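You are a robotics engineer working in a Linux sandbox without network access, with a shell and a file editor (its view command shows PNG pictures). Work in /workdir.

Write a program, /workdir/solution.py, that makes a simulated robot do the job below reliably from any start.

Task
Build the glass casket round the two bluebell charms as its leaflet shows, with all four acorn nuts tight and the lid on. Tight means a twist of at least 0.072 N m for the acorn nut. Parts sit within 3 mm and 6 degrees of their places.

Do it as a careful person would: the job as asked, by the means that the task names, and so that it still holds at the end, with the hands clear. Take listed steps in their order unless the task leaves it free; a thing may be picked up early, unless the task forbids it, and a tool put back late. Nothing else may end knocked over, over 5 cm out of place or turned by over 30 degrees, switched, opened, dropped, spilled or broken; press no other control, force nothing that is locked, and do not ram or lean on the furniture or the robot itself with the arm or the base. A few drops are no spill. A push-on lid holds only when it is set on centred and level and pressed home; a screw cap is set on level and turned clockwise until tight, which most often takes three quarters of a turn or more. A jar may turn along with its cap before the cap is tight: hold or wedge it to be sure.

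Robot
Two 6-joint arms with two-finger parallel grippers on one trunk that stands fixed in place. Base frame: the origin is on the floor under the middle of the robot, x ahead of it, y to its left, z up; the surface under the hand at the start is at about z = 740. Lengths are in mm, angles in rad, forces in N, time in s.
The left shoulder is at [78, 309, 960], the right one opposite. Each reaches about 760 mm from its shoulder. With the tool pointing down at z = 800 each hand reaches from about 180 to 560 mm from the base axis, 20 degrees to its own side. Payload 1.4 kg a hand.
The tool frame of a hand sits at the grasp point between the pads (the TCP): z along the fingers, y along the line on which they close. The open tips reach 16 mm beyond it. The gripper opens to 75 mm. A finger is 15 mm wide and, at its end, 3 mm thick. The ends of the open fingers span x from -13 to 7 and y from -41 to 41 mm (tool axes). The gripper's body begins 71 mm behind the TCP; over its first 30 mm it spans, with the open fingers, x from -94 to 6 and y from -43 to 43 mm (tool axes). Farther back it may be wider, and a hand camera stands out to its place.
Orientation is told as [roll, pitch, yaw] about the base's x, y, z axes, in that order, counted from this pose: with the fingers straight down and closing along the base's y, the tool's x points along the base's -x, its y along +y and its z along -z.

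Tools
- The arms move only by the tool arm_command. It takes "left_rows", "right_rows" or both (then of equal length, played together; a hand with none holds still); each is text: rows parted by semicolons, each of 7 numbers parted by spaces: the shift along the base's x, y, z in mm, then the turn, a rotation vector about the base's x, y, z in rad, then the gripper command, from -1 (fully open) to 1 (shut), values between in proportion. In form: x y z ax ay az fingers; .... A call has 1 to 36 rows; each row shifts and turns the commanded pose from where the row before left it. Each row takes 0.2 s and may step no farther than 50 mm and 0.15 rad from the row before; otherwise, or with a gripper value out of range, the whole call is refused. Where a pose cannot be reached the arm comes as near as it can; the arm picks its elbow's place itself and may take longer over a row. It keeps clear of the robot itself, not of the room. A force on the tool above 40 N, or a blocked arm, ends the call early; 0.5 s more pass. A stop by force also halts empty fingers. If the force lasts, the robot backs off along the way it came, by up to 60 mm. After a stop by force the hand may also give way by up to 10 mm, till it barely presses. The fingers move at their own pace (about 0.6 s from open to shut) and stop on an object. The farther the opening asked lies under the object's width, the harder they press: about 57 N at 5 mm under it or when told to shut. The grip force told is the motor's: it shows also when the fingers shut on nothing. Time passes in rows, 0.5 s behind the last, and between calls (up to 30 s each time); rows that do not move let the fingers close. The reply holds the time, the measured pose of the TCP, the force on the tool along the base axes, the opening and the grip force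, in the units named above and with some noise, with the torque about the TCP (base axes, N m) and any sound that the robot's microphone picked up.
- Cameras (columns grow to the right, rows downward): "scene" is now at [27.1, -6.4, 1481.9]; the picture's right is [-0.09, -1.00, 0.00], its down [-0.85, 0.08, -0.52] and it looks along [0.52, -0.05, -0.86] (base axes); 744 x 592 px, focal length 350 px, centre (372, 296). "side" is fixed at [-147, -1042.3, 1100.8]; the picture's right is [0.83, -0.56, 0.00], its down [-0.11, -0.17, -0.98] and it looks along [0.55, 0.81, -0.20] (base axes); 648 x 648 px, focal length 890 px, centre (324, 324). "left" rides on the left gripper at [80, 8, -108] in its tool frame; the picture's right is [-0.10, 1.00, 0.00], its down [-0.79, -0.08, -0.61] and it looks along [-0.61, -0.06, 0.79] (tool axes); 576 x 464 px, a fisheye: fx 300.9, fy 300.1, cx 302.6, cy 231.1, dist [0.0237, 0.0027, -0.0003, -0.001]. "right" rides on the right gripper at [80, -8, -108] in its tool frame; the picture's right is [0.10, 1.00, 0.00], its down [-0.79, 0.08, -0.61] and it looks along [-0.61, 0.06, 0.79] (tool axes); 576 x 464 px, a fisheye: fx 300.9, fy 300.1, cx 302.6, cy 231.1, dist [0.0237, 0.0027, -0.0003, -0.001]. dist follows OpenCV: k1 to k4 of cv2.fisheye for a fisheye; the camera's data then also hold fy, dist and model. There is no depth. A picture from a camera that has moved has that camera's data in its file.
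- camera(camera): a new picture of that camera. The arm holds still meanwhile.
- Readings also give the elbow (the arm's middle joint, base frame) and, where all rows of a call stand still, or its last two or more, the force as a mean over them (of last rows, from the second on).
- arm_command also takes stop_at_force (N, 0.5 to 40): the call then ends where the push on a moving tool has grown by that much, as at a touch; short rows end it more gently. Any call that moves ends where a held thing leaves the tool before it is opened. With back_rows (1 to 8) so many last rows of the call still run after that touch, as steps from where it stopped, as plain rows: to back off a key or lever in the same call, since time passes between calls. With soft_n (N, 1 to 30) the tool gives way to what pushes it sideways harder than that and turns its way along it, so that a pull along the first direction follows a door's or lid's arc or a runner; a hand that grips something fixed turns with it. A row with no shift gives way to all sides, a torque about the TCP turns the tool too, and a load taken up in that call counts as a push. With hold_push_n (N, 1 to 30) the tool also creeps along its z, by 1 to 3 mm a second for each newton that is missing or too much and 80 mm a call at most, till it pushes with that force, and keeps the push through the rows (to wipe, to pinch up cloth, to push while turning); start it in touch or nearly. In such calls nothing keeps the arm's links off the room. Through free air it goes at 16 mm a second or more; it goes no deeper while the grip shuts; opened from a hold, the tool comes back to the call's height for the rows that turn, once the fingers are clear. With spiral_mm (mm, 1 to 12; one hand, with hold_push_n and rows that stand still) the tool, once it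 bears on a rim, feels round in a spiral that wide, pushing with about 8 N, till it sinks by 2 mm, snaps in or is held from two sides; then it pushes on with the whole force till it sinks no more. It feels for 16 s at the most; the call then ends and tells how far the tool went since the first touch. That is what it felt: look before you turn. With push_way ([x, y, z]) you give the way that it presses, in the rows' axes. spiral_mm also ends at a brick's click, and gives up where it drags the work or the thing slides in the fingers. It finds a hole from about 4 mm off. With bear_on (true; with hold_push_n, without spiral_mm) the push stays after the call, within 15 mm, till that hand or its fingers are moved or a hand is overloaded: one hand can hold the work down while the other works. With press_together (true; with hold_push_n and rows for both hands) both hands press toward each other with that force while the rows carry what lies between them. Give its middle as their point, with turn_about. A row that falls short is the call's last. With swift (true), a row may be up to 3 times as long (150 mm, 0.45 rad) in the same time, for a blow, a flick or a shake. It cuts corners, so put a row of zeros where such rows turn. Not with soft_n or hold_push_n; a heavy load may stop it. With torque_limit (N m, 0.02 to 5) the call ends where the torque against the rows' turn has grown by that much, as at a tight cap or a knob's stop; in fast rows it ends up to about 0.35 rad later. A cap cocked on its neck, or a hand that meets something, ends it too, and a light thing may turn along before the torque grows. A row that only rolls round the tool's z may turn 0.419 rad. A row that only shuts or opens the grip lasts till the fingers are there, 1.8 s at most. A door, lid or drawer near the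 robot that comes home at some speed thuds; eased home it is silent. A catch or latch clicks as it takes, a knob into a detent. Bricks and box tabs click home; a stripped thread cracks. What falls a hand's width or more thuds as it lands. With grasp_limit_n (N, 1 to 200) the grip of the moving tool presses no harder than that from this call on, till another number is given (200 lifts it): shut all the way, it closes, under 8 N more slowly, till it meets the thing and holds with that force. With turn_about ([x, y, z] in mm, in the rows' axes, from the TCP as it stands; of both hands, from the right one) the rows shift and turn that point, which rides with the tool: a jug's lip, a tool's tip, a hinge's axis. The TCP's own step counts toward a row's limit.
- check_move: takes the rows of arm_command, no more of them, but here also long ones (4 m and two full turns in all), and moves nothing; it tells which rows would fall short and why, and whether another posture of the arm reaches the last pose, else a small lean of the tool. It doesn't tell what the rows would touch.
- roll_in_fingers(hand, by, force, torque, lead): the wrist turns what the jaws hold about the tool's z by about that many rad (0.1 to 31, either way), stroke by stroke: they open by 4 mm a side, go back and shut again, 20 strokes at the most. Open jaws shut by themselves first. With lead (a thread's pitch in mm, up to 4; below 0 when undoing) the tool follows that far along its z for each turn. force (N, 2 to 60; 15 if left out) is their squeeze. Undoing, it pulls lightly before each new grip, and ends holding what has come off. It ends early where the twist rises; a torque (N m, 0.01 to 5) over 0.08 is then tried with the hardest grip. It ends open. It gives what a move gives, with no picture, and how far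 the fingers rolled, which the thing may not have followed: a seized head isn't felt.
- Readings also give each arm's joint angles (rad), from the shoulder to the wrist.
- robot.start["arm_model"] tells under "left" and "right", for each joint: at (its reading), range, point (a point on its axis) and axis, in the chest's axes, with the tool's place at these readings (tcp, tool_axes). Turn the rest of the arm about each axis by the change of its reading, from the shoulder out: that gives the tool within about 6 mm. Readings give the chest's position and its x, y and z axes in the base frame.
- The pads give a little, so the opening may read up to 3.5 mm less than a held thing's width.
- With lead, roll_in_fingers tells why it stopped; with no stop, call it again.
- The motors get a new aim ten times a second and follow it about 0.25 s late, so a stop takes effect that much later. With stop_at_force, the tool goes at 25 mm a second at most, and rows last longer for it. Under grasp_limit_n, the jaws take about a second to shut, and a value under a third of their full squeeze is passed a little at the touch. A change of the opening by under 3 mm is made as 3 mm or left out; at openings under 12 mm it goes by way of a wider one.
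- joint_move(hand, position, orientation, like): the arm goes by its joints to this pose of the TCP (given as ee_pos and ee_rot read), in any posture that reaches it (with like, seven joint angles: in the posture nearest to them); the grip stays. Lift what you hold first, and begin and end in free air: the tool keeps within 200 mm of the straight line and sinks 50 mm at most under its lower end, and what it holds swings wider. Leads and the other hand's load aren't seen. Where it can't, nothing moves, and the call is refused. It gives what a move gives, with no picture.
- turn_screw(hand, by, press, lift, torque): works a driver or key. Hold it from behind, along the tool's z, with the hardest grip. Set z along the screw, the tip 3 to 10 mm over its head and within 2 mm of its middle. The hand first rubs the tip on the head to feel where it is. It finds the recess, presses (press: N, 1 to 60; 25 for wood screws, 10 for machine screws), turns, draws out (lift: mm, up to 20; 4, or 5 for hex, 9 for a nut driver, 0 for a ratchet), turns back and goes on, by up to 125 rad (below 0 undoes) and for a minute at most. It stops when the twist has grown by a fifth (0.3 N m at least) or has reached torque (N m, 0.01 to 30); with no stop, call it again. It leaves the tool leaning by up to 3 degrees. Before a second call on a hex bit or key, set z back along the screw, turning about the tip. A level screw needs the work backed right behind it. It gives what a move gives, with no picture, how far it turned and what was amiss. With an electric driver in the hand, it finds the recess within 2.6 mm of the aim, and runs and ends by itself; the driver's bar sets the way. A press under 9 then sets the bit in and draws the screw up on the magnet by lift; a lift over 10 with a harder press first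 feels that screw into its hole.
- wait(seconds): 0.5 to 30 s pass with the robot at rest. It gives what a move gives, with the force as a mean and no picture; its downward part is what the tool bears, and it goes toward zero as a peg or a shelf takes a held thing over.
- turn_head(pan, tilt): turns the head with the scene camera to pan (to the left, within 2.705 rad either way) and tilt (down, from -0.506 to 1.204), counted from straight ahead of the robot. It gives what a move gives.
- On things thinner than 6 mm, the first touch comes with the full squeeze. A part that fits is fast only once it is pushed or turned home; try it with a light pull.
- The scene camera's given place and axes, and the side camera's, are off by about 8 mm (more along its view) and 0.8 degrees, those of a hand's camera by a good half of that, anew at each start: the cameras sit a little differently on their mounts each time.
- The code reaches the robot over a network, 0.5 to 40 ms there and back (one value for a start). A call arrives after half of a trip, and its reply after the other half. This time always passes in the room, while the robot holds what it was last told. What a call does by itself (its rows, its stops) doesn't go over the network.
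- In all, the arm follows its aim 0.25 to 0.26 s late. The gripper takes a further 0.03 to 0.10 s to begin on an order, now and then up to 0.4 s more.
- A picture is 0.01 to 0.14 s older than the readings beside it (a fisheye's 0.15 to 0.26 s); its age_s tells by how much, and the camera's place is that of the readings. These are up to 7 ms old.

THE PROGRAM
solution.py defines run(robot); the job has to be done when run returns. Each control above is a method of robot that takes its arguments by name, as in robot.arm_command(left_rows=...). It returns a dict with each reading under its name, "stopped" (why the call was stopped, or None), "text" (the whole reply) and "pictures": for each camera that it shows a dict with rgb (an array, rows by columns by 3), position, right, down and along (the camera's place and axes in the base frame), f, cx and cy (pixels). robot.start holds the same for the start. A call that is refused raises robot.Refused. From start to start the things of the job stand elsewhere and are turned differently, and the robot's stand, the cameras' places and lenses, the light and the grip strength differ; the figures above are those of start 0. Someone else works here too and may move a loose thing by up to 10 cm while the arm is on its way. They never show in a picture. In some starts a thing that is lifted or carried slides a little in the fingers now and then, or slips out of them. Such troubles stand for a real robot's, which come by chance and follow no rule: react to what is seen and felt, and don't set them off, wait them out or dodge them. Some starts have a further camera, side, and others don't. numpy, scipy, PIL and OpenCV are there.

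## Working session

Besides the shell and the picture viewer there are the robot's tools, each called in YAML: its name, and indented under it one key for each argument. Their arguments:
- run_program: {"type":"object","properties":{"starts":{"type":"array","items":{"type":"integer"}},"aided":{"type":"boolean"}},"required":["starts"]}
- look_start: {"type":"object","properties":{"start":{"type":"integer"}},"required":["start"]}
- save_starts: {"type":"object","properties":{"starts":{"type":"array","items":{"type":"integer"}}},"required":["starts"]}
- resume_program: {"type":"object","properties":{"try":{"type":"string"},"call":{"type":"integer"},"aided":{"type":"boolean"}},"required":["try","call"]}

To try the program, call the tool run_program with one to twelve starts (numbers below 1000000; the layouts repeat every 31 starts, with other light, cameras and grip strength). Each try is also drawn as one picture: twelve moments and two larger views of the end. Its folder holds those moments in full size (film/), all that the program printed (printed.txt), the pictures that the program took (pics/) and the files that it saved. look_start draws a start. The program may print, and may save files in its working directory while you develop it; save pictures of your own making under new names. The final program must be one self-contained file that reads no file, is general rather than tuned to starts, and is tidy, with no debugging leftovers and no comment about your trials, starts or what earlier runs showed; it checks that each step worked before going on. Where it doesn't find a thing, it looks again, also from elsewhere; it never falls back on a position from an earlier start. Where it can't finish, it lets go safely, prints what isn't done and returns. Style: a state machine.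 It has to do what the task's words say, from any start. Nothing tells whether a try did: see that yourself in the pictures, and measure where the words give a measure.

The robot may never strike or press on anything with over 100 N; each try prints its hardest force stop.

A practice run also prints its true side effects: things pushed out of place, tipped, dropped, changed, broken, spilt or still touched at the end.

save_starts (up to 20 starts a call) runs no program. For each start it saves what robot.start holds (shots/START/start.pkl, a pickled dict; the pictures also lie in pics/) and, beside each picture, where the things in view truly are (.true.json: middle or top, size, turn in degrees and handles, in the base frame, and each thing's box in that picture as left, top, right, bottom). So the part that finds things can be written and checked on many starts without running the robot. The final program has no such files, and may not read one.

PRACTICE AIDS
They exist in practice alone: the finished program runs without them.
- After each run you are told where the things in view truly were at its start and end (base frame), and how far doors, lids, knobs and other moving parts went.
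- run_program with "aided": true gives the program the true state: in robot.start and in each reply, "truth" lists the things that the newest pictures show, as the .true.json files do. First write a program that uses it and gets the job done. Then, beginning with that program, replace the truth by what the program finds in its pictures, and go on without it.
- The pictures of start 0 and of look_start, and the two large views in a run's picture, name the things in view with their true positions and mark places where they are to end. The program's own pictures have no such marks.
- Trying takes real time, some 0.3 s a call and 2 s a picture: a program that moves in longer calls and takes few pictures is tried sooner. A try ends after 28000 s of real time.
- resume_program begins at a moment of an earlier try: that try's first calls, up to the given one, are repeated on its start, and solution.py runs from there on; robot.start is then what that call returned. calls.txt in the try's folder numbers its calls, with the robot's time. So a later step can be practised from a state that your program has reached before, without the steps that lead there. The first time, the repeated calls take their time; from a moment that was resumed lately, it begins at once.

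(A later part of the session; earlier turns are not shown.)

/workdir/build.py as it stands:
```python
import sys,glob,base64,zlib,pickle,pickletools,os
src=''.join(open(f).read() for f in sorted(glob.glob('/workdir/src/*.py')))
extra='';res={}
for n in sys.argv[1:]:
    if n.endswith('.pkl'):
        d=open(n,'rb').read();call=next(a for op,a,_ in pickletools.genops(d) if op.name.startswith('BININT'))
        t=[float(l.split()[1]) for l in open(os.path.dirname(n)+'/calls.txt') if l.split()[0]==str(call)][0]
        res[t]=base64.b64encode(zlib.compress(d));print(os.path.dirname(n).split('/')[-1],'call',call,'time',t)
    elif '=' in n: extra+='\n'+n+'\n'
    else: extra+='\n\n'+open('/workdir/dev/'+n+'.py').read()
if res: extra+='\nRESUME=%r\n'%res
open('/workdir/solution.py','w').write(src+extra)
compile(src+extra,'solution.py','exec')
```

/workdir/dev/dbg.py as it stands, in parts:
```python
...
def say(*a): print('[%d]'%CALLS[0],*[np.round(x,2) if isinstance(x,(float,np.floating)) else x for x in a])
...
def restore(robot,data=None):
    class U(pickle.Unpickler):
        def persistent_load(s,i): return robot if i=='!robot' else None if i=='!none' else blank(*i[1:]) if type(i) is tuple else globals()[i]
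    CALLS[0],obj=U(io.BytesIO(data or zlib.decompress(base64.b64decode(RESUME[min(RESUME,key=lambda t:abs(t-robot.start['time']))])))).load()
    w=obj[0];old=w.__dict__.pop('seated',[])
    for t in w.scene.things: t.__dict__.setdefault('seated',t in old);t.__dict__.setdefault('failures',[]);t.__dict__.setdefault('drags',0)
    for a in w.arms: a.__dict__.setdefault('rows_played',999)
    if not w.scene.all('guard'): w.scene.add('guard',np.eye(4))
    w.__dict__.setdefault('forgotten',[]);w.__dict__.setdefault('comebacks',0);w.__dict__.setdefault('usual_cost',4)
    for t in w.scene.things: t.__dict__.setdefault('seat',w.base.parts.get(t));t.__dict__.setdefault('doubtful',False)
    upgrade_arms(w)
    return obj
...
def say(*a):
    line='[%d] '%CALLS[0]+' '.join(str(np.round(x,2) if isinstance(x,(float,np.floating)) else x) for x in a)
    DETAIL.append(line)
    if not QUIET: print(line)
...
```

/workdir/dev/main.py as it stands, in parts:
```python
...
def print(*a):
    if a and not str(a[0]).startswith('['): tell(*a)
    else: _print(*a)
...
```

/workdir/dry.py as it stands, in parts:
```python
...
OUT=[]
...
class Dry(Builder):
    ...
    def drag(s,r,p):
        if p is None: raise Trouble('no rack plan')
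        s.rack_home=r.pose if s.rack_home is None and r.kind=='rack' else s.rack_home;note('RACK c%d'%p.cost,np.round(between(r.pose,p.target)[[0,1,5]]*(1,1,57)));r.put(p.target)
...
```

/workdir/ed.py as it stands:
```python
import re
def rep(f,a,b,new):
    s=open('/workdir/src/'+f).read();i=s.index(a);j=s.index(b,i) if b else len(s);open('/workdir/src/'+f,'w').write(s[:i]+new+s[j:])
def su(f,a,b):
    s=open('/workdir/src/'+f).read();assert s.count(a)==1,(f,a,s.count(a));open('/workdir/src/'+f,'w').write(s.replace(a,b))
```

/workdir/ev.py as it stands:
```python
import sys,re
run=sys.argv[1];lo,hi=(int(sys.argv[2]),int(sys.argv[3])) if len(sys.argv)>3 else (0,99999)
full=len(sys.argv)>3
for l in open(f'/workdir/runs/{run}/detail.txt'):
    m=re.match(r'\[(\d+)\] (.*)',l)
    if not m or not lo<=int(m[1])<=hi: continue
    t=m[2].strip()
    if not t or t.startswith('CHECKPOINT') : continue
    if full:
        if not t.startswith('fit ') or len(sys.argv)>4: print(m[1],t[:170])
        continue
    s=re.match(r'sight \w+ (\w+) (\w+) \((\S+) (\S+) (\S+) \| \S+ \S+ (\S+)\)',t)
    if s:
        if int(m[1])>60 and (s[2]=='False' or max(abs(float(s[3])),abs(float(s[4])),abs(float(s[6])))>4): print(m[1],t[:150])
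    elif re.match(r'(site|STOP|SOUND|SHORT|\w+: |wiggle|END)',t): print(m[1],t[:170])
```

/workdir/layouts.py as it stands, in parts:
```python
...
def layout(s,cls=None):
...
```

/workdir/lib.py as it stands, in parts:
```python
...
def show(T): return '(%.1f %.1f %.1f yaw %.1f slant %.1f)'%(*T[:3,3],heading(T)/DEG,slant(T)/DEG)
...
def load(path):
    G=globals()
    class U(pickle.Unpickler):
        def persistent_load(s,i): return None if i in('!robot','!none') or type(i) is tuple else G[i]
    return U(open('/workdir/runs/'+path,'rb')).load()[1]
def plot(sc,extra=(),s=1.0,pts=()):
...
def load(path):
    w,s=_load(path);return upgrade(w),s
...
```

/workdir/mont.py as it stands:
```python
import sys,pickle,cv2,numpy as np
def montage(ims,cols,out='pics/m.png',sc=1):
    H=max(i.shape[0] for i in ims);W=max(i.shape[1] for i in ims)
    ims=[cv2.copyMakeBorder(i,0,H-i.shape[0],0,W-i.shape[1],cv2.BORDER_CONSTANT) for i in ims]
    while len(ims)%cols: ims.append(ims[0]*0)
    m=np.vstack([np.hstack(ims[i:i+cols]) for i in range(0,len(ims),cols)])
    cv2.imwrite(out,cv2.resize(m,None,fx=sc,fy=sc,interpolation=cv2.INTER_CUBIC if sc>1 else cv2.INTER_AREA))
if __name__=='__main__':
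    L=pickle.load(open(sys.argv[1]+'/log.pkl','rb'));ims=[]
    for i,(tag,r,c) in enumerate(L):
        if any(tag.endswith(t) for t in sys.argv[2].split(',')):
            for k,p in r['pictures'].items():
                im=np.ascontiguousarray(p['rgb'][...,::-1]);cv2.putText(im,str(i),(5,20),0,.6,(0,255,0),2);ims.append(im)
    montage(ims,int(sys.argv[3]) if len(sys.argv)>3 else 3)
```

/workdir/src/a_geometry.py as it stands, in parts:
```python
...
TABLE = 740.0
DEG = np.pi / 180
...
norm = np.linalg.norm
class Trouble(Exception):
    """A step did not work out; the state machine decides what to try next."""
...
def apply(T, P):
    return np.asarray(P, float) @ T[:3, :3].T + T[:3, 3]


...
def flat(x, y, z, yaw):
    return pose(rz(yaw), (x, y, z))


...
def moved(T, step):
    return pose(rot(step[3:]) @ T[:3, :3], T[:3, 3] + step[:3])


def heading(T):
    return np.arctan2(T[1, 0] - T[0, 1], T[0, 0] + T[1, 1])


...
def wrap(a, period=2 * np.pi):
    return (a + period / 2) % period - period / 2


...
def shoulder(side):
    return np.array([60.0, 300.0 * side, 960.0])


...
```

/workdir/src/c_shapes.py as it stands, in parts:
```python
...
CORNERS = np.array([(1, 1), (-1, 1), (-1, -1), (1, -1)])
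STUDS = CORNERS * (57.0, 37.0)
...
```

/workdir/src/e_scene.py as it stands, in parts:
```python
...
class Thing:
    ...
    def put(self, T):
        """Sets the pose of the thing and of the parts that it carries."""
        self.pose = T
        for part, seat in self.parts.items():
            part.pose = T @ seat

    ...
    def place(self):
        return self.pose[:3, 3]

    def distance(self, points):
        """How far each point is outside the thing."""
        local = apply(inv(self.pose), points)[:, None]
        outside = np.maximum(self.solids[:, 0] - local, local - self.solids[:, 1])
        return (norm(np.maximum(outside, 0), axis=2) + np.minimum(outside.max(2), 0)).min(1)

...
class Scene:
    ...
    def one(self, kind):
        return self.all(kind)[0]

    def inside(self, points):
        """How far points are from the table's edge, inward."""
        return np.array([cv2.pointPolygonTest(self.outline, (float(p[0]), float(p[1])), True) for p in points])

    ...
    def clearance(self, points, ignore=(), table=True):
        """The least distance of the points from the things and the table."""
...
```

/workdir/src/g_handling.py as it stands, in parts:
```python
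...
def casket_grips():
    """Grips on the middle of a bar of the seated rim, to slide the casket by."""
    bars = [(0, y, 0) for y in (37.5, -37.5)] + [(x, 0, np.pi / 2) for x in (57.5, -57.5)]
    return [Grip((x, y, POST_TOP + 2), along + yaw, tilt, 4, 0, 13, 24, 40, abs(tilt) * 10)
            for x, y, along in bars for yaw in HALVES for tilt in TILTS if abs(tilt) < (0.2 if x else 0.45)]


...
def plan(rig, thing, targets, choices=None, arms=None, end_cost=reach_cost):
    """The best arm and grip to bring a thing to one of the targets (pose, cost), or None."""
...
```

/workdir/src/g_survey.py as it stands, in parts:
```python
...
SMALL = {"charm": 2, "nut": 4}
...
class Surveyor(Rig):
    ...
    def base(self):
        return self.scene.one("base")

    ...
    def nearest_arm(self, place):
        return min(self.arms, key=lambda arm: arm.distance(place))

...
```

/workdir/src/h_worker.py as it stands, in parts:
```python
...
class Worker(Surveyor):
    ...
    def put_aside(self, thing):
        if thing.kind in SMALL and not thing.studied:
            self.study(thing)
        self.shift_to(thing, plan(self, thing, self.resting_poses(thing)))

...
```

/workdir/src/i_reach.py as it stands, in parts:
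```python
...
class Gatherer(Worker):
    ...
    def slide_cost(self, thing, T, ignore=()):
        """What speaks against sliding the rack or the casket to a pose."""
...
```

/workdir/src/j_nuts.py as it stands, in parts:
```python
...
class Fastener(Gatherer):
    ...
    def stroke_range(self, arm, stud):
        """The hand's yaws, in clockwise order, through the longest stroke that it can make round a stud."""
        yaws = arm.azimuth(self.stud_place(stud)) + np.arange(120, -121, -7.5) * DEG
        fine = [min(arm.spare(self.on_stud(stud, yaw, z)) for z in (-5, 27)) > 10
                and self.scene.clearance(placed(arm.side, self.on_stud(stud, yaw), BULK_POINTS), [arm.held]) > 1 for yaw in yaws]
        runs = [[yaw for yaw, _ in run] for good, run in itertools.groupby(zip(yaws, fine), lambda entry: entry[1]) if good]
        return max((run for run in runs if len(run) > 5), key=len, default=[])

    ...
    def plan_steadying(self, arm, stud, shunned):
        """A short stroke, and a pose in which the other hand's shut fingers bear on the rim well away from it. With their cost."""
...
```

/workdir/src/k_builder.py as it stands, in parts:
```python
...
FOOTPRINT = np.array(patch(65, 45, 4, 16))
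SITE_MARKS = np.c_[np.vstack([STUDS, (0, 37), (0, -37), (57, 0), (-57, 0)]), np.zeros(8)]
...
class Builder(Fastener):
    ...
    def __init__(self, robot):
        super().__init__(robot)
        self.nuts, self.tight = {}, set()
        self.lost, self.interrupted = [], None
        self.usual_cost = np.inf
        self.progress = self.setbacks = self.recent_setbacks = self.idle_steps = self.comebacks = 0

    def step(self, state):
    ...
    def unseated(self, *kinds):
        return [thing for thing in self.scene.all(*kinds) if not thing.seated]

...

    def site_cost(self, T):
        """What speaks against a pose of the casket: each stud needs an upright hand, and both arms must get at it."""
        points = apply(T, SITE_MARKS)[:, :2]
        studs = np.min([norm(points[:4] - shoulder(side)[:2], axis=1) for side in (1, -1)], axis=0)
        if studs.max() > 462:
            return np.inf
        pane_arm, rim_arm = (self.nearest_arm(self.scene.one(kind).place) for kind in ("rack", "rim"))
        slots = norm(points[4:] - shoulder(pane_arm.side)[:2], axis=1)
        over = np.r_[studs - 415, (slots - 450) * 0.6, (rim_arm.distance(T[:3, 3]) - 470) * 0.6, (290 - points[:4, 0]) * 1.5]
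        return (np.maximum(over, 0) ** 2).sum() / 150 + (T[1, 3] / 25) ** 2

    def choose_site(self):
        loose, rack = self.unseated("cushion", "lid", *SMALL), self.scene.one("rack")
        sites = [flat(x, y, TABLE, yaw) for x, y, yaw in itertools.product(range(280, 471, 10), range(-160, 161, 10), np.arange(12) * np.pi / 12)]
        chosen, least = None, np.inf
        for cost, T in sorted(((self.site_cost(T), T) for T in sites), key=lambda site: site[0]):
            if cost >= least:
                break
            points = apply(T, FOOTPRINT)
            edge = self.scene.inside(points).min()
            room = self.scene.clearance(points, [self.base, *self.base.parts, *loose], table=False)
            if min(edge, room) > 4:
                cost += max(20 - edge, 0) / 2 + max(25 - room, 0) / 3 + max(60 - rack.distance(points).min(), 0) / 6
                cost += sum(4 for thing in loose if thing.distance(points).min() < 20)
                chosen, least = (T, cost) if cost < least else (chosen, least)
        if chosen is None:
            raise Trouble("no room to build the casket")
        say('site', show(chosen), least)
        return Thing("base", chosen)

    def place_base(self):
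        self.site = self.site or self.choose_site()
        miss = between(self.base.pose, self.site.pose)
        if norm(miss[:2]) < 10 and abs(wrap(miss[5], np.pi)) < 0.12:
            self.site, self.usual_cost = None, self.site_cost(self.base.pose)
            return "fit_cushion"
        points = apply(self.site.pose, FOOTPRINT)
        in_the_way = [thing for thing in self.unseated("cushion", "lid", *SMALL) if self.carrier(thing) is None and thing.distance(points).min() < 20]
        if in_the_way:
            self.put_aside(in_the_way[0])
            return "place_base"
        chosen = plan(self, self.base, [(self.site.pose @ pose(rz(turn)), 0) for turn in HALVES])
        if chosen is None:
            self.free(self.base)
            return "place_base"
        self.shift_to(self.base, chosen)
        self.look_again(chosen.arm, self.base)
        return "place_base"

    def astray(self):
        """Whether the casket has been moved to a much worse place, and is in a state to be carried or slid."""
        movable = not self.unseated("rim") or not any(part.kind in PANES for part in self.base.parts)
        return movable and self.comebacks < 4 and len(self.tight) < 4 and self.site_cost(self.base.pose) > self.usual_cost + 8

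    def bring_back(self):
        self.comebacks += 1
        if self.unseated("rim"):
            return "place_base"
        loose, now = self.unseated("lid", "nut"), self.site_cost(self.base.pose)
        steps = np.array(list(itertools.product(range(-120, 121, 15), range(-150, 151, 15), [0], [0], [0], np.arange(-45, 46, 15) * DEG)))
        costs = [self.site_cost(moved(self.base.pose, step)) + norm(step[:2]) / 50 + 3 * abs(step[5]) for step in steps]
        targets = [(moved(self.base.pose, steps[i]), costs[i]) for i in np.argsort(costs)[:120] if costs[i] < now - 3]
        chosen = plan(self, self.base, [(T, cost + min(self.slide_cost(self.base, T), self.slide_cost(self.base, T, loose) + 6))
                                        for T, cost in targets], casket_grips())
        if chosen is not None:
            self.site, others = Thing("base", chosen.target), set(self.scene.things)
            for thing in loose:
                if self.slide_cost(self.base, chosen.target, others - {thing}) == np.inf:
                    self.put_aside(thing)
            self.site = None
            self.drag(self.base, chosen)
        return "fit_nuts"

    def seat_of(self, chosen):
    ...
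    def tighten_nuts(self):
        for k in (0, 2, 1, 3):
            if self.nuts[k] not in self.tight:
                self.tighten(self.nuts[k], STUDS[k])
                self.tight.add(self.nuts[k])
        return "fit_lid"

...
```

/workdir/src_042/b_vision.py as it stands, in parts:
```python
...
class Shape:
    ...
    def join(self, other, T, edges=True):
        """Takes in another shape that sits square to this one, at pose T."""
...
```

```bash
cd /workdir && ls runs/042_start113 runs/042_start115 | grep "ck_" | tr '\n' ' '; python3 build.py dbg runs/042_start113/ck_1198_tighten_nuts.pkl QUIET=True MAXSET=4 'START_AT="bring_back"' main; export OMP_NUM_THREADS=1; cat > t6.py <<'EOF'
from dry import *
import lib
w,s=load('042_start113/ck_1198_tighten_nuts.pkl');w.__class__=Dry;w.robot=None
print(show(w.base.pose),w.site_cost(w.base.pose),w.astray());t0=time.time()
print(w.bring_back(),OUT,show(w.base.pose),w.site_cost(w.base.pose),time.time()-t0)
t0=time.time();print(w.tighten_nuts(),OUT,time.time()-t0)
EOF
python3 t6.py
```

```text
ck_0043_find_parts.pkl ck_0079_place_base.pkl ck_0101_place_base.pkl ck_0124_fit_cushion.pkl ck_0124_place_base.pkl ck_0158_fit_charms.pkl ck_0196_fit_charms.pkl ck_0227_fit_charms.pkl ck_0227_fit_panes.pkl ck_0266_fit_panes.pkl ck_0302_fit_panes.pkl ck_0340_fit_panes.pkl ck_0357_fit_panes.pkl ck_0407_fit_panes.pkl ck_0407_return_rack.pkl ck_0424_gather_nuts.pkl ck_0424_return_rack.pkl ck_0479_gather_nuts.pkl ck_0499_fit_rim.pkl ck_0499_gather_nuts.pkl ck_0576_fit_nuts.pkl ck_0666_fit_nuts.pkl ck_0834_fit_nuts.pkl ck_0994_fit_nuts.pkl ck_1128_fit_nuts.pkl ck_1198_tighten_nuts.pkl ck_1340_recover.pkl ck_1345_fit_nuts.pkl ck_1345_tighten_nuts.pkl ck_1349_recover.pkl ck_1353_fit_nuts.pkl ck_1353_tighten_nuts.pkl ck_1359_recover.pkl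 ck_1364_fit_nuts.pkl ck_1364_tighten_nuts.pkl ck_1369_recover.pkl ck_1372_fit_nuts.pkl ck_1372_tighten_nuts.pkl ck_1377_recover.pkl ck_1382_fit_nuts.pkl ck_1382_tighten_nuts.pkl ck_1387_recover.pkl ck_1390_fit_nuts.pkl ck_1390_tighten_nuts.pkl ck_1396_recover.pkl ck_1401_fit_nuts.pkl ck_1401_tighten_nuts.pkl ck_1406_recover.pkl ck_1408_fit_nuts.pkl ck_1408_tighten_nuts.pkl ck_1414_recover.pkl ck_0043_find_parts.pkl ck_0073_place_base.pkl ck_0090_place_base.pkl ck_0112_place_base.pkl ck_0131_place_base.pkl ck_0155_fit_cushion.pkl ck_0155_place_base.pkl ck_0196_fit_charms.pkl ck_0234_fit_charms.pkl ck_0298_fit_charms.pkl ck_0298_recover.pkl ck_0332_fit_charms.pkl ck_0332_fit_panes.pkl ck_0378_fit_panes.pkl ck_0421_fit_panes.pkl ck_0478_fit_panes.pkl ck_0570_fit_panes.pkl ck_0570_fit_rim.pkl ck_0570_gather_nuts.pkl ck_0570_return_rack.pkl ck_0614_fit_rim.pkl ck_0614_recover.pkl ck_0688_fit_nuts.pkl ck_0786_fit_nuts.pkl ck_0961_fit_nuts.pkl ck_1126_fit_nuts.pkl ck_1279_fit_nuts.pkl ck_1349_tighten_nuts.pkl ck_1891_recover.pkl ck_1894_fit_nuts.pkl ck_1894_tighten_nuts.pkl ck_1900_recover.pkl ck_1903_fit_nuts.pkl ck_1903_tighten_nuts.pkl ck_1909_recover.pkl ck_1916_fit_nuts.pkl ck_1916_tighten_nuts.pkl ck_1920_recover.pkl ck_1923_fit_nuts.pkl ck_1923_tighten_nuts.pkl ck_1929_recover.pkl ck_1932_fit_nuts.pkl ck_1932_tighten_nuts.pkl ck_1939_recover.pkl ck_1942_fit_nuts.pkl ck_1942_tighten_nuts.pkl ck_1948_recover.pkl 042_start113 call 1198 time 2247.3
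(409.4 137.9 739.8 yaw 88.3 slant 0.0) 35.72154683619983 True
fit_nuts [] (409.4 137.9 739.8 yaw 88.3 slant 0.0) 35.72154683619983 0.38103795051574707Traceback (most recent call last):
  File "/workdir/t6.py", line 6, in <module>
    t0=time.time();print(w.tighten_nuts(),OUT,time.time()-t0)
                         ~~~~~~~~~~~~~~^^
  File "/workdir/src/k_builder.py", line 284, in tighten_nuts
    self.tighten(self.nuts[k], STUDS[k])
    ~~~~~~~~~~~~^^^^^^^^^^^^^^^^^^^^^^^^
  File "/workdir/dry.py", line 26, in tighten
    def tighten(s,n,stud): n.tried=[];s.plan_tightening(n,stud)
                                      ~~~~~~~~~~~~~~~~~^^^^^^^^
  File "/workdir/src/j_nuts.py", line 197, in plan_tightening
    raise Trouble("no way to steady the casket")
lib.Trouble: no way to steady the casket
```

```bash
cd /workdir && export OMP_NUM_THREADS=1; cat > t6.py <<'EOF'
from dry import *
import lib
w,s=load('042_start113/ck_1198_tighten_nuts.pkl');w.__class__=Dry;w.robot=None
self=w
loose, now = self.unseated("lid", "nut"), self.site_cost(self.base.pose)
steps = np.array(list(itertools.product(range(-120, 121, 15), range(-150, 151, 15), [0], [0], [0], np.arange(-45, 46, 15) * DEG)))
costs = [self.site_cost(moved(self.base.pose, step)) + norm(step[:2]) / 50 + 3 * abs(step[5]) for step in steps]
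for i in np.argsort(costs)[:120:8]:
    T=moved(self.base.pose, steps[i]);print(show(T),round(costs[i],1),self.slide_cost(self.base,T),self.slide_cost(self.base,T,loose))
print([(t.kind,t.place.round()) for t in w.scene.things if t not in w.base.parts])
print(w.scene.outline)
cv2.imwrite('pics/m.png',plot(w.scene)[100:700])
EOF
python3 t6.py
```

```text
(349.4 2.9 739.8 yaw 88.3 slant 0.0) 3.1 inf inf
(349.4 -12.1 739.8 yaw 88.3 slant 0.0) 4.3 inf inf
(349.4 32.9 739.8 yaw 73.3 slant 0.0) 4.9 inf inf
(319.4 -12.1 739.8 yaw 88.3 slant 0.0) 5.6 inf inf
(364.4 -12.1 739.8 yaw 88.3 slant 0.0) 6.7 inf inf
(364.4 47.9 739.8 yaw 73.3 slant 0.0) 7.9 inf inf
(364.4 32.9 739.8 yaw 58.3 slant 0.0) 8.6 inf inf
(349.4 62.9 739.8 yaw 58.3 slant 0.0) 9.9 inf inf
(349.4 62.9 739.8 yaw 73.3 slant 0.0) 10.3 inf inf
(349.4 32.9 739.8 yaw 43.3 slant 0.0) 10.9 inf inf
(349.4 62.9 739.8 yaw 43.3 slant 0.0) 11.7 inf inf
(349.4 77.9 739.8 yaw 73.3 slant 0.0) 12.5 inf inf
(364.4 47.9 739.8 yaw 43.3 slant 0.0) 12.9 inf inf
(349.4 17.9 739.8 yaw 118.3 slant 0.0) 13.5 inf inf
(349.4 62.9 739.8 yaw 118.3 slant 0.0) 14.3 inf inf
[('slab', array([0., 0., 0.])), ('guard', array([0., 0., 0.])), ('rim board', array([615., -23., 740.])), ('lid', array([482., -79., 740.])), ('base', array([409., 138., 740.])), ('rack', array([568., 332., 740.])), ('nut board', array([ 561., -195.,  740.])), ('leaflet', array([716., 119., 740.])), ('wall', array([912., 117., 740.])), ('leaflet', array([ 714., -548.,  740.])), ('bead board', array([ 570., -345.,  740.]))]
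[[ 909.26 -141.64]
 [ 902.11  438.51]
 [ 897.18  443.58]
 [ 362.23  450.82]
 [ 355.05  -79.13]
 [ 351.19 -734.14]
 [ 410.23 -804.95]
 [ 420.1  -815.08]
 [ 434.96 -825.28]
 [ 469.69 -845.76]
 [ 549.07 -891.83]
 [ 559.   -896.97]
 [ 898.97 -901.57]]
```

```bash
cd /workdir && export OMP_NUM_THREADS=1; cat > e1.py <<'EOF'
from ed import *
su('k_builder.py','''        return (np.maximum(over, 0) ** 2).sum() / 150 + (T[1, 3] / 25) ** 2
''','''        edge = self.scene.inside(apply(T, np.c_[CORNERS * (65, 45), np.zeros(4)])).min()
        return (np.maximum(over, 0) ** 2).sum() / 150 + (T[1, 3] / 25) ** 2 + max(20 - edge, 0) / 2 + max(6 - edge, 0) ** 2
''')
su('k_builder.py','''            edge = self.scene.inside(points).min()
''','')
su('k_builder.py','''            if min(edge, room) > 4:
                cost += max(20 - edge, 0) / 2 + max(25''','''            if room > 4:
                cost += max(25''')
su('k_builder.py','''        if chosen is not None:
            self.site, others = Thing("base", chosen.target), set(self.scene.things)
            for thing in loose:
                if self.slide_cost(self.base, chosen.target, others - {thing}) == np.inf:
                    self.put_aside(thing)
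            self.site = None
            self.drag(self.base, chosen)
        return "fit_nuts"
''','''        if chosen is None:
            self.usual_cost = now
            return "fit_nuts"
        self.site = Thing("base", chosen.target)
        for thing in loose:
            if self.slide_cost(self.base, chosen.target, set(self.scene.things) - {thing}) == np.inf:
                self.put_aside(thing)
        self.site = None
        self.drag(self.base, chosen)
        self.usual_cost = max(self.usual_cost, self.site_cost(chosen.target))
        return "fit_nuts"
''')
EOF
python3 e1.py; cat > t6.py <<'EOF'
from dry import *
import lib
for ck in ('042_start113/ck_1198_tighten_nuts.pkl','042_start115/ck_1349_tighten_nuts.pkl'):
    w,s=load(ck);w.__class__=Dry;w.robot=None;OUT.clear()
    print(show(w.base.pose),w.site_cost(w.base.pose),w.astray(),show(w.choose_site().pose));t0=time.time()
    print(w.bring_back(),OUT,show(w.base.pose),w.site_cost(w.base.pose),time.time()-t0)
    t0=time.time();print(w.tighten_nuts(),OUT,time.time()-t0)
EOF
python3 t6.py
```

```text
(409.4 137.9 739.8 yaw 88.3 slant 0.0) 43.502815983949226 True (410.0 110.0 740.0 yaw 90.0 slant 0.0)
fit_nuts ['site (410.0 110.0 740.0 yaw 39'] (409.4 137.9 739.8 yaw 88.3 slant 0.0) 43.502815983949226 0.26636481285095215Traceback (most recent call last):
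  File "/workdir/t6.py", line 7, in <module>
    t0=time.time();print(w.tighten_nuts(),OUT,time.time()-t0)
                         ~~~~~~~~~~~~~~^^
  File "/workdir/src/k_builder.py", line 287, in tighten_nuts
    self.tighten(self.nuts[k], STUDS[k])
    ~~~~~~~~~~~~^^^^^^^^^^^^^^^^^^^^^^^^
  File "/workdir/dry.py", line 26, in tighten
    def tighten(s,n,stud): n.tried=[];s.plan_tightening(n,stud)
                                      ~~~~~~~~~~~~~~~~~^^^^^^^^
  File "/workdir/src/j_nuts.py", line 197, in plan_tightening
    raise Trouble("no way to steady the casket")
lib.Trouble: no way to steady the casket
```

```bash
cd /workdir && export OMP_NUM_THREADS=1; cat > t6.py <<'EOF'
from dry import *
import lib
from multiprocessing import Pool
w,s=load('042_start113/ck_1198_tighten_nuts.pkl');w.__class__=Dry;w.robot=None
w.scene.things=[t for t in w.scene.things if t is w.base or t in w.base.parts or t.kind in('slab','guard')]
def f(a):
    x,y,yaw=a;w.base.put(flat(x,y,TABLE,yaw*DEG));out=[]
    for st in STUDS:
        c=[w.plan_steadying(arm,st,[])[0] for arm in w.arms];out.append('%4.0f/%-4.0f'%tuple(c))
    return '%s '%(a,)+' '.join(out)+' strokes %s'%[max(len(w.stroke_range(arm,st)) for arm in w.arms) for st in STUDS]
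t0=time.time()
for r in Pool(2).imap(f,[(x,y,90) for x in(330,370,395,410,425) for y in(0,25,50,80,110)]+[(370,0,0),(370,0,45),(410,0,75),(330,0,0),(330,0,45)]): print(r,flush=True)
print(time.time()-t0)
EOF
python3 t6.py
```

```text
(330, 0, 90)   18/inf   inf/19    inf/12     15/inf  strokes [32, 33, 32, 32]
(330, 25, 90)   18/inf   inf/19    inf/14     16/inf  strokes [32, 33, 32, 32]
(330, 50, 90)   18/inf   inf/19    inf/14     15/inf  strokes [32, 32, 32, 32]
(330, 80, 90)   17/inf   inf/20    inf/12     13/inf  strokes [33, 32, 32, 32]
(330, 110, 90)   15/inf   inf/20    inf/26     14/inf  strokes [33, 32, 32, 32]
(370, 0, 90)   19/inf   inf/18    inf/11     13/inf  strokes [32, 33, 31, 32]
(370, 25, 90)   18/inf   inf/18    inf/11     12/inf  strokes [32, 32, 31, 32]
(370, 50, 90)   16/inf   inf/20    inf/12     13/inf  strokes [32, 32, 32, 32]
(370, 80, 90)   16/inf   inf/20    inf/23     13/inf  strokes [32, 32, 32, 32]
(370, 110, 90)   14/inf   inf/20     38/21     14/inf  strokes [32, 32, 32, 32]
(395, 0, 90)   18/inf   inf/17    inf/11     12/inf  strokes [32, 32, 31, 32]
(395, 25, 90)   17/inf   inf/18    inf/11     13/inf  strokes [32, 32, 31, 32]
(395, 50, 90)   15/inf   inf/18    inf/23     12/inf  strokes [32, 32, 12, 32]
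(395, 80, 90)   16/inf   inf/19    inf/21     13/inf  strokes [32, 32, 32, 32]
(395, 110, 90)   14/inf   inf/20    inf/inf    13/inf  strokes [32, 32, 32, 32]
(410, 0, 90)   18/inf   inf/18    inf/11     12/inf  strokes [32, 32, 31, 32]
(410, 25, 90)   16/inf   inf/18    inf/22     13/inf  strokes [32, 32, 13, 32]
(410, 50, 90)   16/inf   inf/19    inf/22     13/inf  strokes [32, 32, 9, 32]
(410, 80, 90)   15/inf   inf/18    inf/inf    14/inf  strokes [32, 32, 32, 32]
(410, 110, 90)   14/inf   inf/inf   inf/inf    13/inf  strokes [32, 32, 32, 32]
(425, 0, 90)   17/inf   inf/17    inf/22     13/inf  strokes [32, 31, 13, 32]
(425, 25, 90)   15/inf   inf/18    inf/23     12/inf  strokes [32, 32, 9, 32]
(425, 50, 90)   17/inf   inf/19    inf/22     13/inf  strokes [32, 32, 7, 32]
(425, 80, 90)   14/inf   inf/18    inf/inf    14/inf  strokes [32, 32, 11, 32]
(425, 110, 90)   15/inf   inf/inf   inf/inf    12/inf  strokes [32, 32, 32, 32]
(370, 0, 0)   19/inf    41/inf   inf/31    inf/17   strokes [32, 32, 33, 31]
(370, 0, 45)   13/inf   inf/27    inf/16     15/inf  strokes [32, 32, 33, 32]
(410, 0, 75)   15/inf   inf/21    inf/11     12/inf  strokes [32, 32, 31, 32]
(330, 0, 0)   27/inf   inf/inf   inf/inf   inf/26   strokes [32, 27, 28, 32]
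(330, 0, 45)   20/inf   inf/inf   inf/17     25/inf  strokes [32, 26, 33, 32]
147.44236636161804
```

```bash
cd /workdir && export OMP_NUM_THREADS=1; cat > e1.py <<'EOF'
from ed import *
su('k_builder.py','''        return (np.maximum(over, 0) ** 2).sum() / 150 + (T[1, 3] / 25) ** 2 + max(20 - edge, 0) / 2 + max(6 - edge, 0) ** 2
''','''        # The arms get in each other's way unless the casket stands across the robot's midline.
        ahead, aside, askew = T[0, 3], abs(T[1, 3]), wrap(heading(T) - np.pi / 2, np.pi) / DEG
        crossing = (aside / 25) ** 2 + (askew / 12) ** 2 + max(aside + 1.1 * (ahead - 370) - 100, 0) ** 2 / 10
        return (np.maximum(over, 0) ** 2).sum() / 150 + crossing + max(20 - edge, 0) / 2 + max(6 - edge, 0) ** 2
''')
su('a_geometry.py','''class Lost(Trouble):''','''class Astray(Trouble):
    """The casket stands where the work on it cannot go on."""


class Lost(Trouble):''')
su('j_nuts.py','raise Trouble("no way to steady the casket")','raise Astray("no way to steady the casket")')
su('j_nuts.py','raise Trouble("a stud is out of reach")','raise Astray("a stud is out of reach")')
su('j_nuts.py','if max(apart) > 40 and','if max(apart) > 33 and')
su('k_builder.py','''        if self.attempt is not None:''','''        if isinstance(trouble, Astray):
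            self.usual_cost = -np.inf
        if self.attempt is not None:''')
EOF
python3 e1.py; cat > t6.py <<'EOF'
from dry import *
import lib
for ck in ('042_start113/ck_1198_tighten_nuts.pkl','042_start115/ck_1349_tighten_nuts.pkl'):
    w,s=load(ck);w.__class__=Dry;w.robot=None;OUT.clear()
    print(show(w.base.pose),w.site_cost(w.base.pose),w.astray(),show(w.choose_site().pose));t0=time.time()
    print(w.bring_back(),OUT,show(w.base.pose),w.site_cost(w.base.pose),time.time()-t0)
    t0=time.time();print(w.tighten_nuts(),OUT,time.time()-t0)
from multiprocessing import Pool
def f(n):
    w=layout(n,Dry);s=w.choose_site();return '%d:(%d %d %d) %d'%(n,*s.place[:2],heading(s.pose)/DEG+.1,w.site_cost(s.pose))
print(*Pool(2).map(f,range(31)),sep=' | ')
EOF
python3 t6.py
```

```text
(409.4 137.9 739.8 yaw 88.3 slant 0.0) 701.993409236281 True (410.0 0.0 740.0 yaw 90.0 slant 0.0)
fit_nuts ['site (410.0 0.0 740.0 yaw 9 43', 'RACK c462 [ 15. -45. -30.]'] (424.4 92.9 739.8 yaw 58.3 slant 0.0) 458.90732631280514 0.28945040702819824
fit_lid ['site (410.0 0.0 740.0 yaw 9 43', 'RACK c462 [ 15. -45. -30.]', 'Sl 14', 'Sr 29', 'Sr 31', 'Sl 12'] 7.417777061462402
(325.7 -67.1 740.1 yaw 38.9 slant 0.0) 44.69975231506206 True (340.0 -50.0 740.0 yaw 60.0 slant 0.0)
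fit_nuts ['site (340.0 -50.0 740.0 yaw 25', 'RACK c25 [15. 15. 15.]'] (340.7 -52.1 740.1 yaw 53.9 slant 0.0) 24.109888603214713 0.4712185859680176
fit_lid ['site (340.0 -50.0 740.0 yaw 25', 'RACK c25 [15. 15. 15.]', 'Sl 21', 'Sr 14', 'Sr 26', 'Sr 30'] 11.157678127288818
0:(370 10 90) 2 | 1:(370 -10 90) 5 | 2:(330 -20 90) 1 | 3:(370 10 90) 2 | 4:(400 20 90) 39 | 5:(340 -60 60) 24 | 6:(370 -10 90) 4 | 7:(370 10 90) 2 | 8:(370 10 90) 3 | 9:(370 10 90) 2 | 10:(370 10 90) 2 | 11:(370 20 90) 4 | 12:(370 10 90) 5 | 13:(410 0 90) 40 | 14:(370 10 90) 2 | 15:(370 20 90) 3 | 16:(370 10 90) 2 | 17:(370 10 90) 2 | 18:(330 20 90) 0 | 19:(330 -10 90) 0 | 20:(410 0 90) 39 | 21:(330 -20 90) 1 | 22:(380 -30 90) 26 | 23:(330 20 90) 0 | 24:(370 10 90) 2 | 25:(370 10 90) 2 | 26:(370 10 90) 2 | 27:(370 10 90) 2 | 28:(370 10 90) 2 | 29:(330 -20 90) 1 | 30:(330 0 90) 0
```

```bash
cd /workdir && export OMP_NUM_THREADS=1; cat > e1.py <<'EOF'
from ed import *
su('k_builder.py','''            self.usual_cost = -np.inf
''','''            self.bad_sites.append(self.base.pose)
''')
su('k_builder.py','        self.usual_cost = np.inf\n','        self.usual_cost, self.bad_sites = np.inf, []\n')
rep('k_builder.py','    def site_cost(','    def place_base(','''    def site_cost(self, T):
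        """What speaks against a pose of the casket: each stud needs an upright hand, and both arms must get at it."""
        points = apply(T, SITE_MARKS)[:, :2]
        studs = np.min([norm(points[:4] - shoulder(side)[:2], axis=1) for side in (1, -1)], axis=0)
        if studs.max() > 490:
            return np.inf
        pane_arm, rim_arm = (self.nearest_arm(self.scene.one(kind).place) for kind in ("rack", "rim"))
        slots = norm(points[4:] - shoulder(pane_arm.side)[:2], axis=1)
        over = np.r_[studs - 415, (studs - 460) * 3, (slots - 450) * 0.6, (rim_arm.distance(T[:3, 3]) - 470) * 0.6, (290 - points[:4, 0]) * 1.5]
        edge = self.scene.inside(apply(T, np.c_[CORNERS * (65, 45), np.zeros(4)])).min()
        # The arms get in each other's way unless the casket stands across the robot's midline.
        ahead, aside, askew = T[0, 3], abs(T[1, 3]), wrap(heading(T) - np.pi / 2, np.pi) / DEG
        crossing = (aside / 25) ** 2 + (askew / 12) ** 2 + max(aside + 1.1 * (ahead - 370) - 100, 0) ** 2 / 10
        tried = sum(norm((T - bad)[:2, 3]) < 25 and abs(wrap(heading(T) - heading(bad), np.pi)) < 0.2 for bad in self.bad_sites)
        return (np.maximum(over, 0) ** 2).sum() / 150 + crossing + max(20 - edge, 0) / 2 + max(6 - edge, 0) ** 2 + 30 * tried

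    def sites(self):
        """Poses for the casket with their costs, the best first. None is turned from its present pose by over a quarter."""
        now = heading(self.base.pose)
        poses = [flat(x, y, TABLE, now + wrap(yaw - now, np.pi))
                 for x, y, yaw in itertools.product(range(280, 471, 10), range(-160, 161, 10), np.arange(12) * np.pi / 12)]
        return sorted(((T, self.site_cost(T)) for T in poses), key=lambda site: site[1])

    def choose_site(self):
        loose, rack = self.unseated("cushion", "lid", *SMALL), self.scene.one("rack")
        chosen, least = None, np.inf
        for T, cost in self.sites():
            if cost >= least:
                break
            points = apply(T, FOOTPRINT)
            room = self.scene.clearance(points, [self.base, *self.base.parts, *loose], table=False)
            if room > 4:
                cost += max(25 - room, 0) / 3 + max(60 - rack.distance(points).min(), 0) / 6
                cost += sum(4 for thing in loose if thing.distance(points).min() < 20)
                chosen, least = (T, cost) if cost < least else (chosen, least)
        if chosen is None:
            raise Trouble("no room to build the casket")
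        say('site', show(chosen), least)
        return Thing("base", chosen)

''')
rep('k_builder.py','        steps = np.array(list(itertools.product(range(-120','        if chosen is None:\n            self.usual_cost = now','''        sites = [(T, cost + min(self.slide_cost(self.base, T), self.slide_cost(self.base, T, loose) + 6))
                 for T, cost in self.sites()[:250] if cost < now - 3]
        chosen = plan(self, self.base, sites, casket_grips())
''')
su('../dev/dbg.py',"w.__dict__.setdefault('comebacks',0);","w.__dict__.setdefault('comebacks',0);w.__dict__.setdefault('bad_sites',[]);")
s=open('lib.py').read().replace("w.__dict__.setdefault('comebacks',0);","w.__dict__.setdefault('comebacks',0);w.__dict__.setdefault('bad_sites',[]);");open('lib.py','w').write(s)
EOF
python3 e1.py;python3 t6.py
```

```text
(409.4 137.9 739.8 yaw 88.3 slant 0.0) 701.993409236281 True (410.0 10.0 740.0 yaw 90.0 slant 0.0)
fit_nuts ['site (410.0 10.0 740.0 yaw  42', 'lid:r t5 c3', '>(424 -312)', 'RACK c57 [  11. -138.    2.]'] (420.0 0.0 740.0 yaw 90.0 slant 0.0) 51.77996512193553 1.9232041835784912
fit_lid ['site (410.0 10.0 740.0 yaw  42', 'lid:r t5 c3', '>(424 -312)', 'RACK c57 [  11. -138.    2.]', 'Sl 17', 'Sr 11', 'Sr 17', 'Sl 13'] 9.957799196243286
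(325.7 -67.1 740.1 yaw 38.9 slant 0.0) 44.69975231506206 True (340.0 -50.0 740.0 yaw 60.0 slant 0.0)
fit_nuts ['site (340.0 -50.0 740.0 yaw 25', 'RACK c23 [14.  7. 21.]'] (340.0 -60.0 740.0 yaw 60.0 slant 0.0) 23.48866742328128 1.3177952766418457
fit_lid ['site (340.0 -50.0 740.0 yaw 25', 'RACK c23 [14.  7. 21.]', 'Sl 20', 'Sr 13', 'Sr 25', 'Sl 29'] 10.97052812576294
0:(370 10 -89) 2 | 1:(370 -10 90) 5 | 2:(330 -20 -89) 1 | 3:(370 10 90) 2 | 4:(400 20 90) 39 | 5:(340 -60 60) 24 | 6:(370 -10 -89) 4 | 7:(370 10 -89) 2 | 8:(370 10 -89) 3 | 9:(370 10 90) 2 | 10:(370 10 90) 2 | 11:(370 20 -89) 4 | 12:(370 10 -89) 5 | 13:(410 10 -89) 38 | 14:(370 10 90) 2 | 15:(370 20 90) 3 | 16:(370 10 -89) 2 | 17:(370 10 -89) 2 | 18:(330 20 90) 0 | 19:(330 -10 -89) 0 | 20:(410 10 90) 37 | 21:(330 -20 -89) 1 | 22:(380 -30 90) 26 | 23:(330 20 90) 0 | 24:(370 10 -89) 2 | 25:(370 10 90) 2 | 26:(370 10 90) 2 | 27:(370 10 -89) 2 | 28:(370 10 -89) 2 | 29:(330 -20 90) 1 | 30:(330 0 -89) 0
```

```bash
cd /workdir && export OMP_NUM_THREADS=1; cat > e1.py <<'EOF'
from ed import *
su('i_reach.py','self.scene.inside([T[:3, 3]])[0] < 55','self.scene.inside([T[:3, 3]])[0] < 0.85 * thing.solids[0, 1, :2].min()')
EOF
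python3 e1.py; python3 build.py dbg runs/042_start113/ck_1198_tighten_nuts.pkl QUIET=True MAXSET=4 'START_AT="bring_back"' main
```

```text
042_start113 call 1198 time 2247.3
```

resume_program:
  try: "042_start113"
  call: 1198
  aided: true

```text
start 113: the program ran to its end; ended at 3254 s after 786 calls; force stops 0; side effects: none; picture: runs/045_start113/film.png
truly, at the start (base frame, mm): casket base middle [571.0, 157.0, 773.0], turned 153.0 degrees; velvet cushion middle [405.0, 183.0, 746.0], turned -153.0 degrees; bluebell charm middle [395.0, 25.0, 746.0], turned 18.0 degrees; bluebell charm middle [380.0, -203.0, 746.0], turned 33.0 degrees; long pane middle [636.0, 327.0, 771.0], turned -96.0 degrees; short pane middle [588.0, 332.0, 771.0], turned -96.0 degrees; long pane middle [540.0, 337.0, 771.0], turned -96.0 degrees; short pane middle [492.0, 342.0, 771.0], turned -96.0 degrees; casket rim middle [615.0, -24.0, 759.0], turned -95.0 degrees; casket lid middle [481.0, -78.0, 753.0], turned 92.0 degrees; acorn nut middle [520.0, 11.0, 747.0], turned 16.0 degrees; acorn nut middle [473.0, 27.0, 747.0], turned -82.0 degrees; acorn nut middle [746.0, -143.0, 747.0], turned 176.0 degrees; acorn nut middle [511.0, 61.0, 747.0], turned 47.0 degrees; fluted bead middle [510.0, -295.0, 752.0], turned 0.0 degrees; acorn board middle [560.0, -195.0, 744.0], turned -90.0 degrees
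truly, at the end (base frame, mm): casket base middle [412.0, 11.0, 773.0], turned -94.0 degrees; velvet cushion middle [412.0, 12.0, 758.0], turned 86.0 degrees; bluebell charm middle [401.0, -13.0, 767.0], turned 92.0 degrees; bluebell charm middle [404.0, 39.0, 767.0], turned 94.0 degrees; long pane middle [450.0, 9.0, 775.0], turned 86.0 degrees; short pane middle [416.0, 68.0, 775.0], turned -4.0 degrees; long pane middle [375.0, 14.0, 775.0], turned -94.0 degrees; short pane middle [408.0, -46.0, 775.0], turned -4.0 degrees; casket rim middle [413.0, 10.0, 800.0], turned 86.0 degrees; casket lid middle [413.0, 11.0, 809.0], turned 86.0 degrees; acorn nut middle [445.0, -49.0, 811.0], turned 166.0 degrees; acorn nut middle [379.0, 70.0, 811.0], turned -136.0 degrees; acorn nut middle [453.0, 65.0, 811.0], turned 27.0 degrees; acorn nut middle [371.0, -43.0, 811.0], turned -173.0 degrees; glass pearl middle [510.0, -395.0, 755.0], turned 0.0 degrees; faceted bead middle [510.0, -345.0, 758.0], turned 0.0 degrees
[1984] END None setbacks 0 tight 4 seated 13
```

```bash
cd /workdir && python3 ev.py 045_start113 | head; grep -n "slid\|steady\|helper\|take \|STATE\|inspect\|end " runs/045_start113/detail.txt | cut -c1-170; cp -r src src_045
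```

```text
1202 sight right lid True (4.04 1.25 -0.08 | 0.00 0.00 0.37) 3 3
1984 END None setbacks 0 tight 4 seated 13
1:[1198] STATE bring_back 0 2247.3
2:[1198] take lid right tilt 5 cost 3.85 (481.7 -78.7 739.8 yaw -88.5 slant 0.0) -> (424.0 -312.0 740.0 yaw -94.6 slant 0.0)
7:[1219] take base left tilt 0 cost 43.63 (409.4 137.9 739.8 yaw 88.3 slant 0.0) -> (410.0 10.0 740.0 yaw 90.0 slant 0.0)
10:[1239]    slid (-0.14 0.16 -0.37 | 0.25 0.06 0.17) [2.6 1.3 1.4]
14:[1243] STATE fit_nuts 79 2328.2
16:[1243] STATE tighten_nuts 79 2328.2
17:[1243]    steady l [57. 37.] (-57.5, -8) 17
22:[1261]    helper -0.96 (2.50 1.91 -0.96 | 1.24 -0.40 0.04) [-0.8 -0.4  2.6]
45:[1391]    steady r [-57. -37.] (57.5, 8) 11
50:[1408]    helper -1.71 (4.63 -3.54 -1.71 | -0.99 -2.01 -0.43) [-0.9 -0.1  2.4]
73:[1538]    steady r [-57.  37.] (57.5, 8) 18
78:[1555]    helper -2.06 (3.50 -3.50 -2.06 | -1.44 -0.89 -0.74) [0.1 0.2 2.6]
110:[1734]    steady l [ 57. -37.] (-57.5, 8) 13
115:[1749]    helper -0.71 (4.82 4.23 -0.71 | 1.26 -1.82 0.44) [-1.1 -0.1  1.2]
148:[1932] STATE fit_lid 2036 3178.0
149:[1932] take lid right tilt 15 cost 2.62 (423.1 -312.0 740.0 yaw -94.8 slant 0.0) -> (413.7 9.2 796.3 yaw -93.6 slant 0.0)
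164:[1972]    end -2.51 (0.42 -0.11 -2.51 | 0.28 -0.50 0.07)
169:[1979]    inspect lid 0.45 252 (0.32 -0.22 -0.21 | 0.17 0.28 -0.13)
171:[1979] STATE finish 2114 3243.1
```

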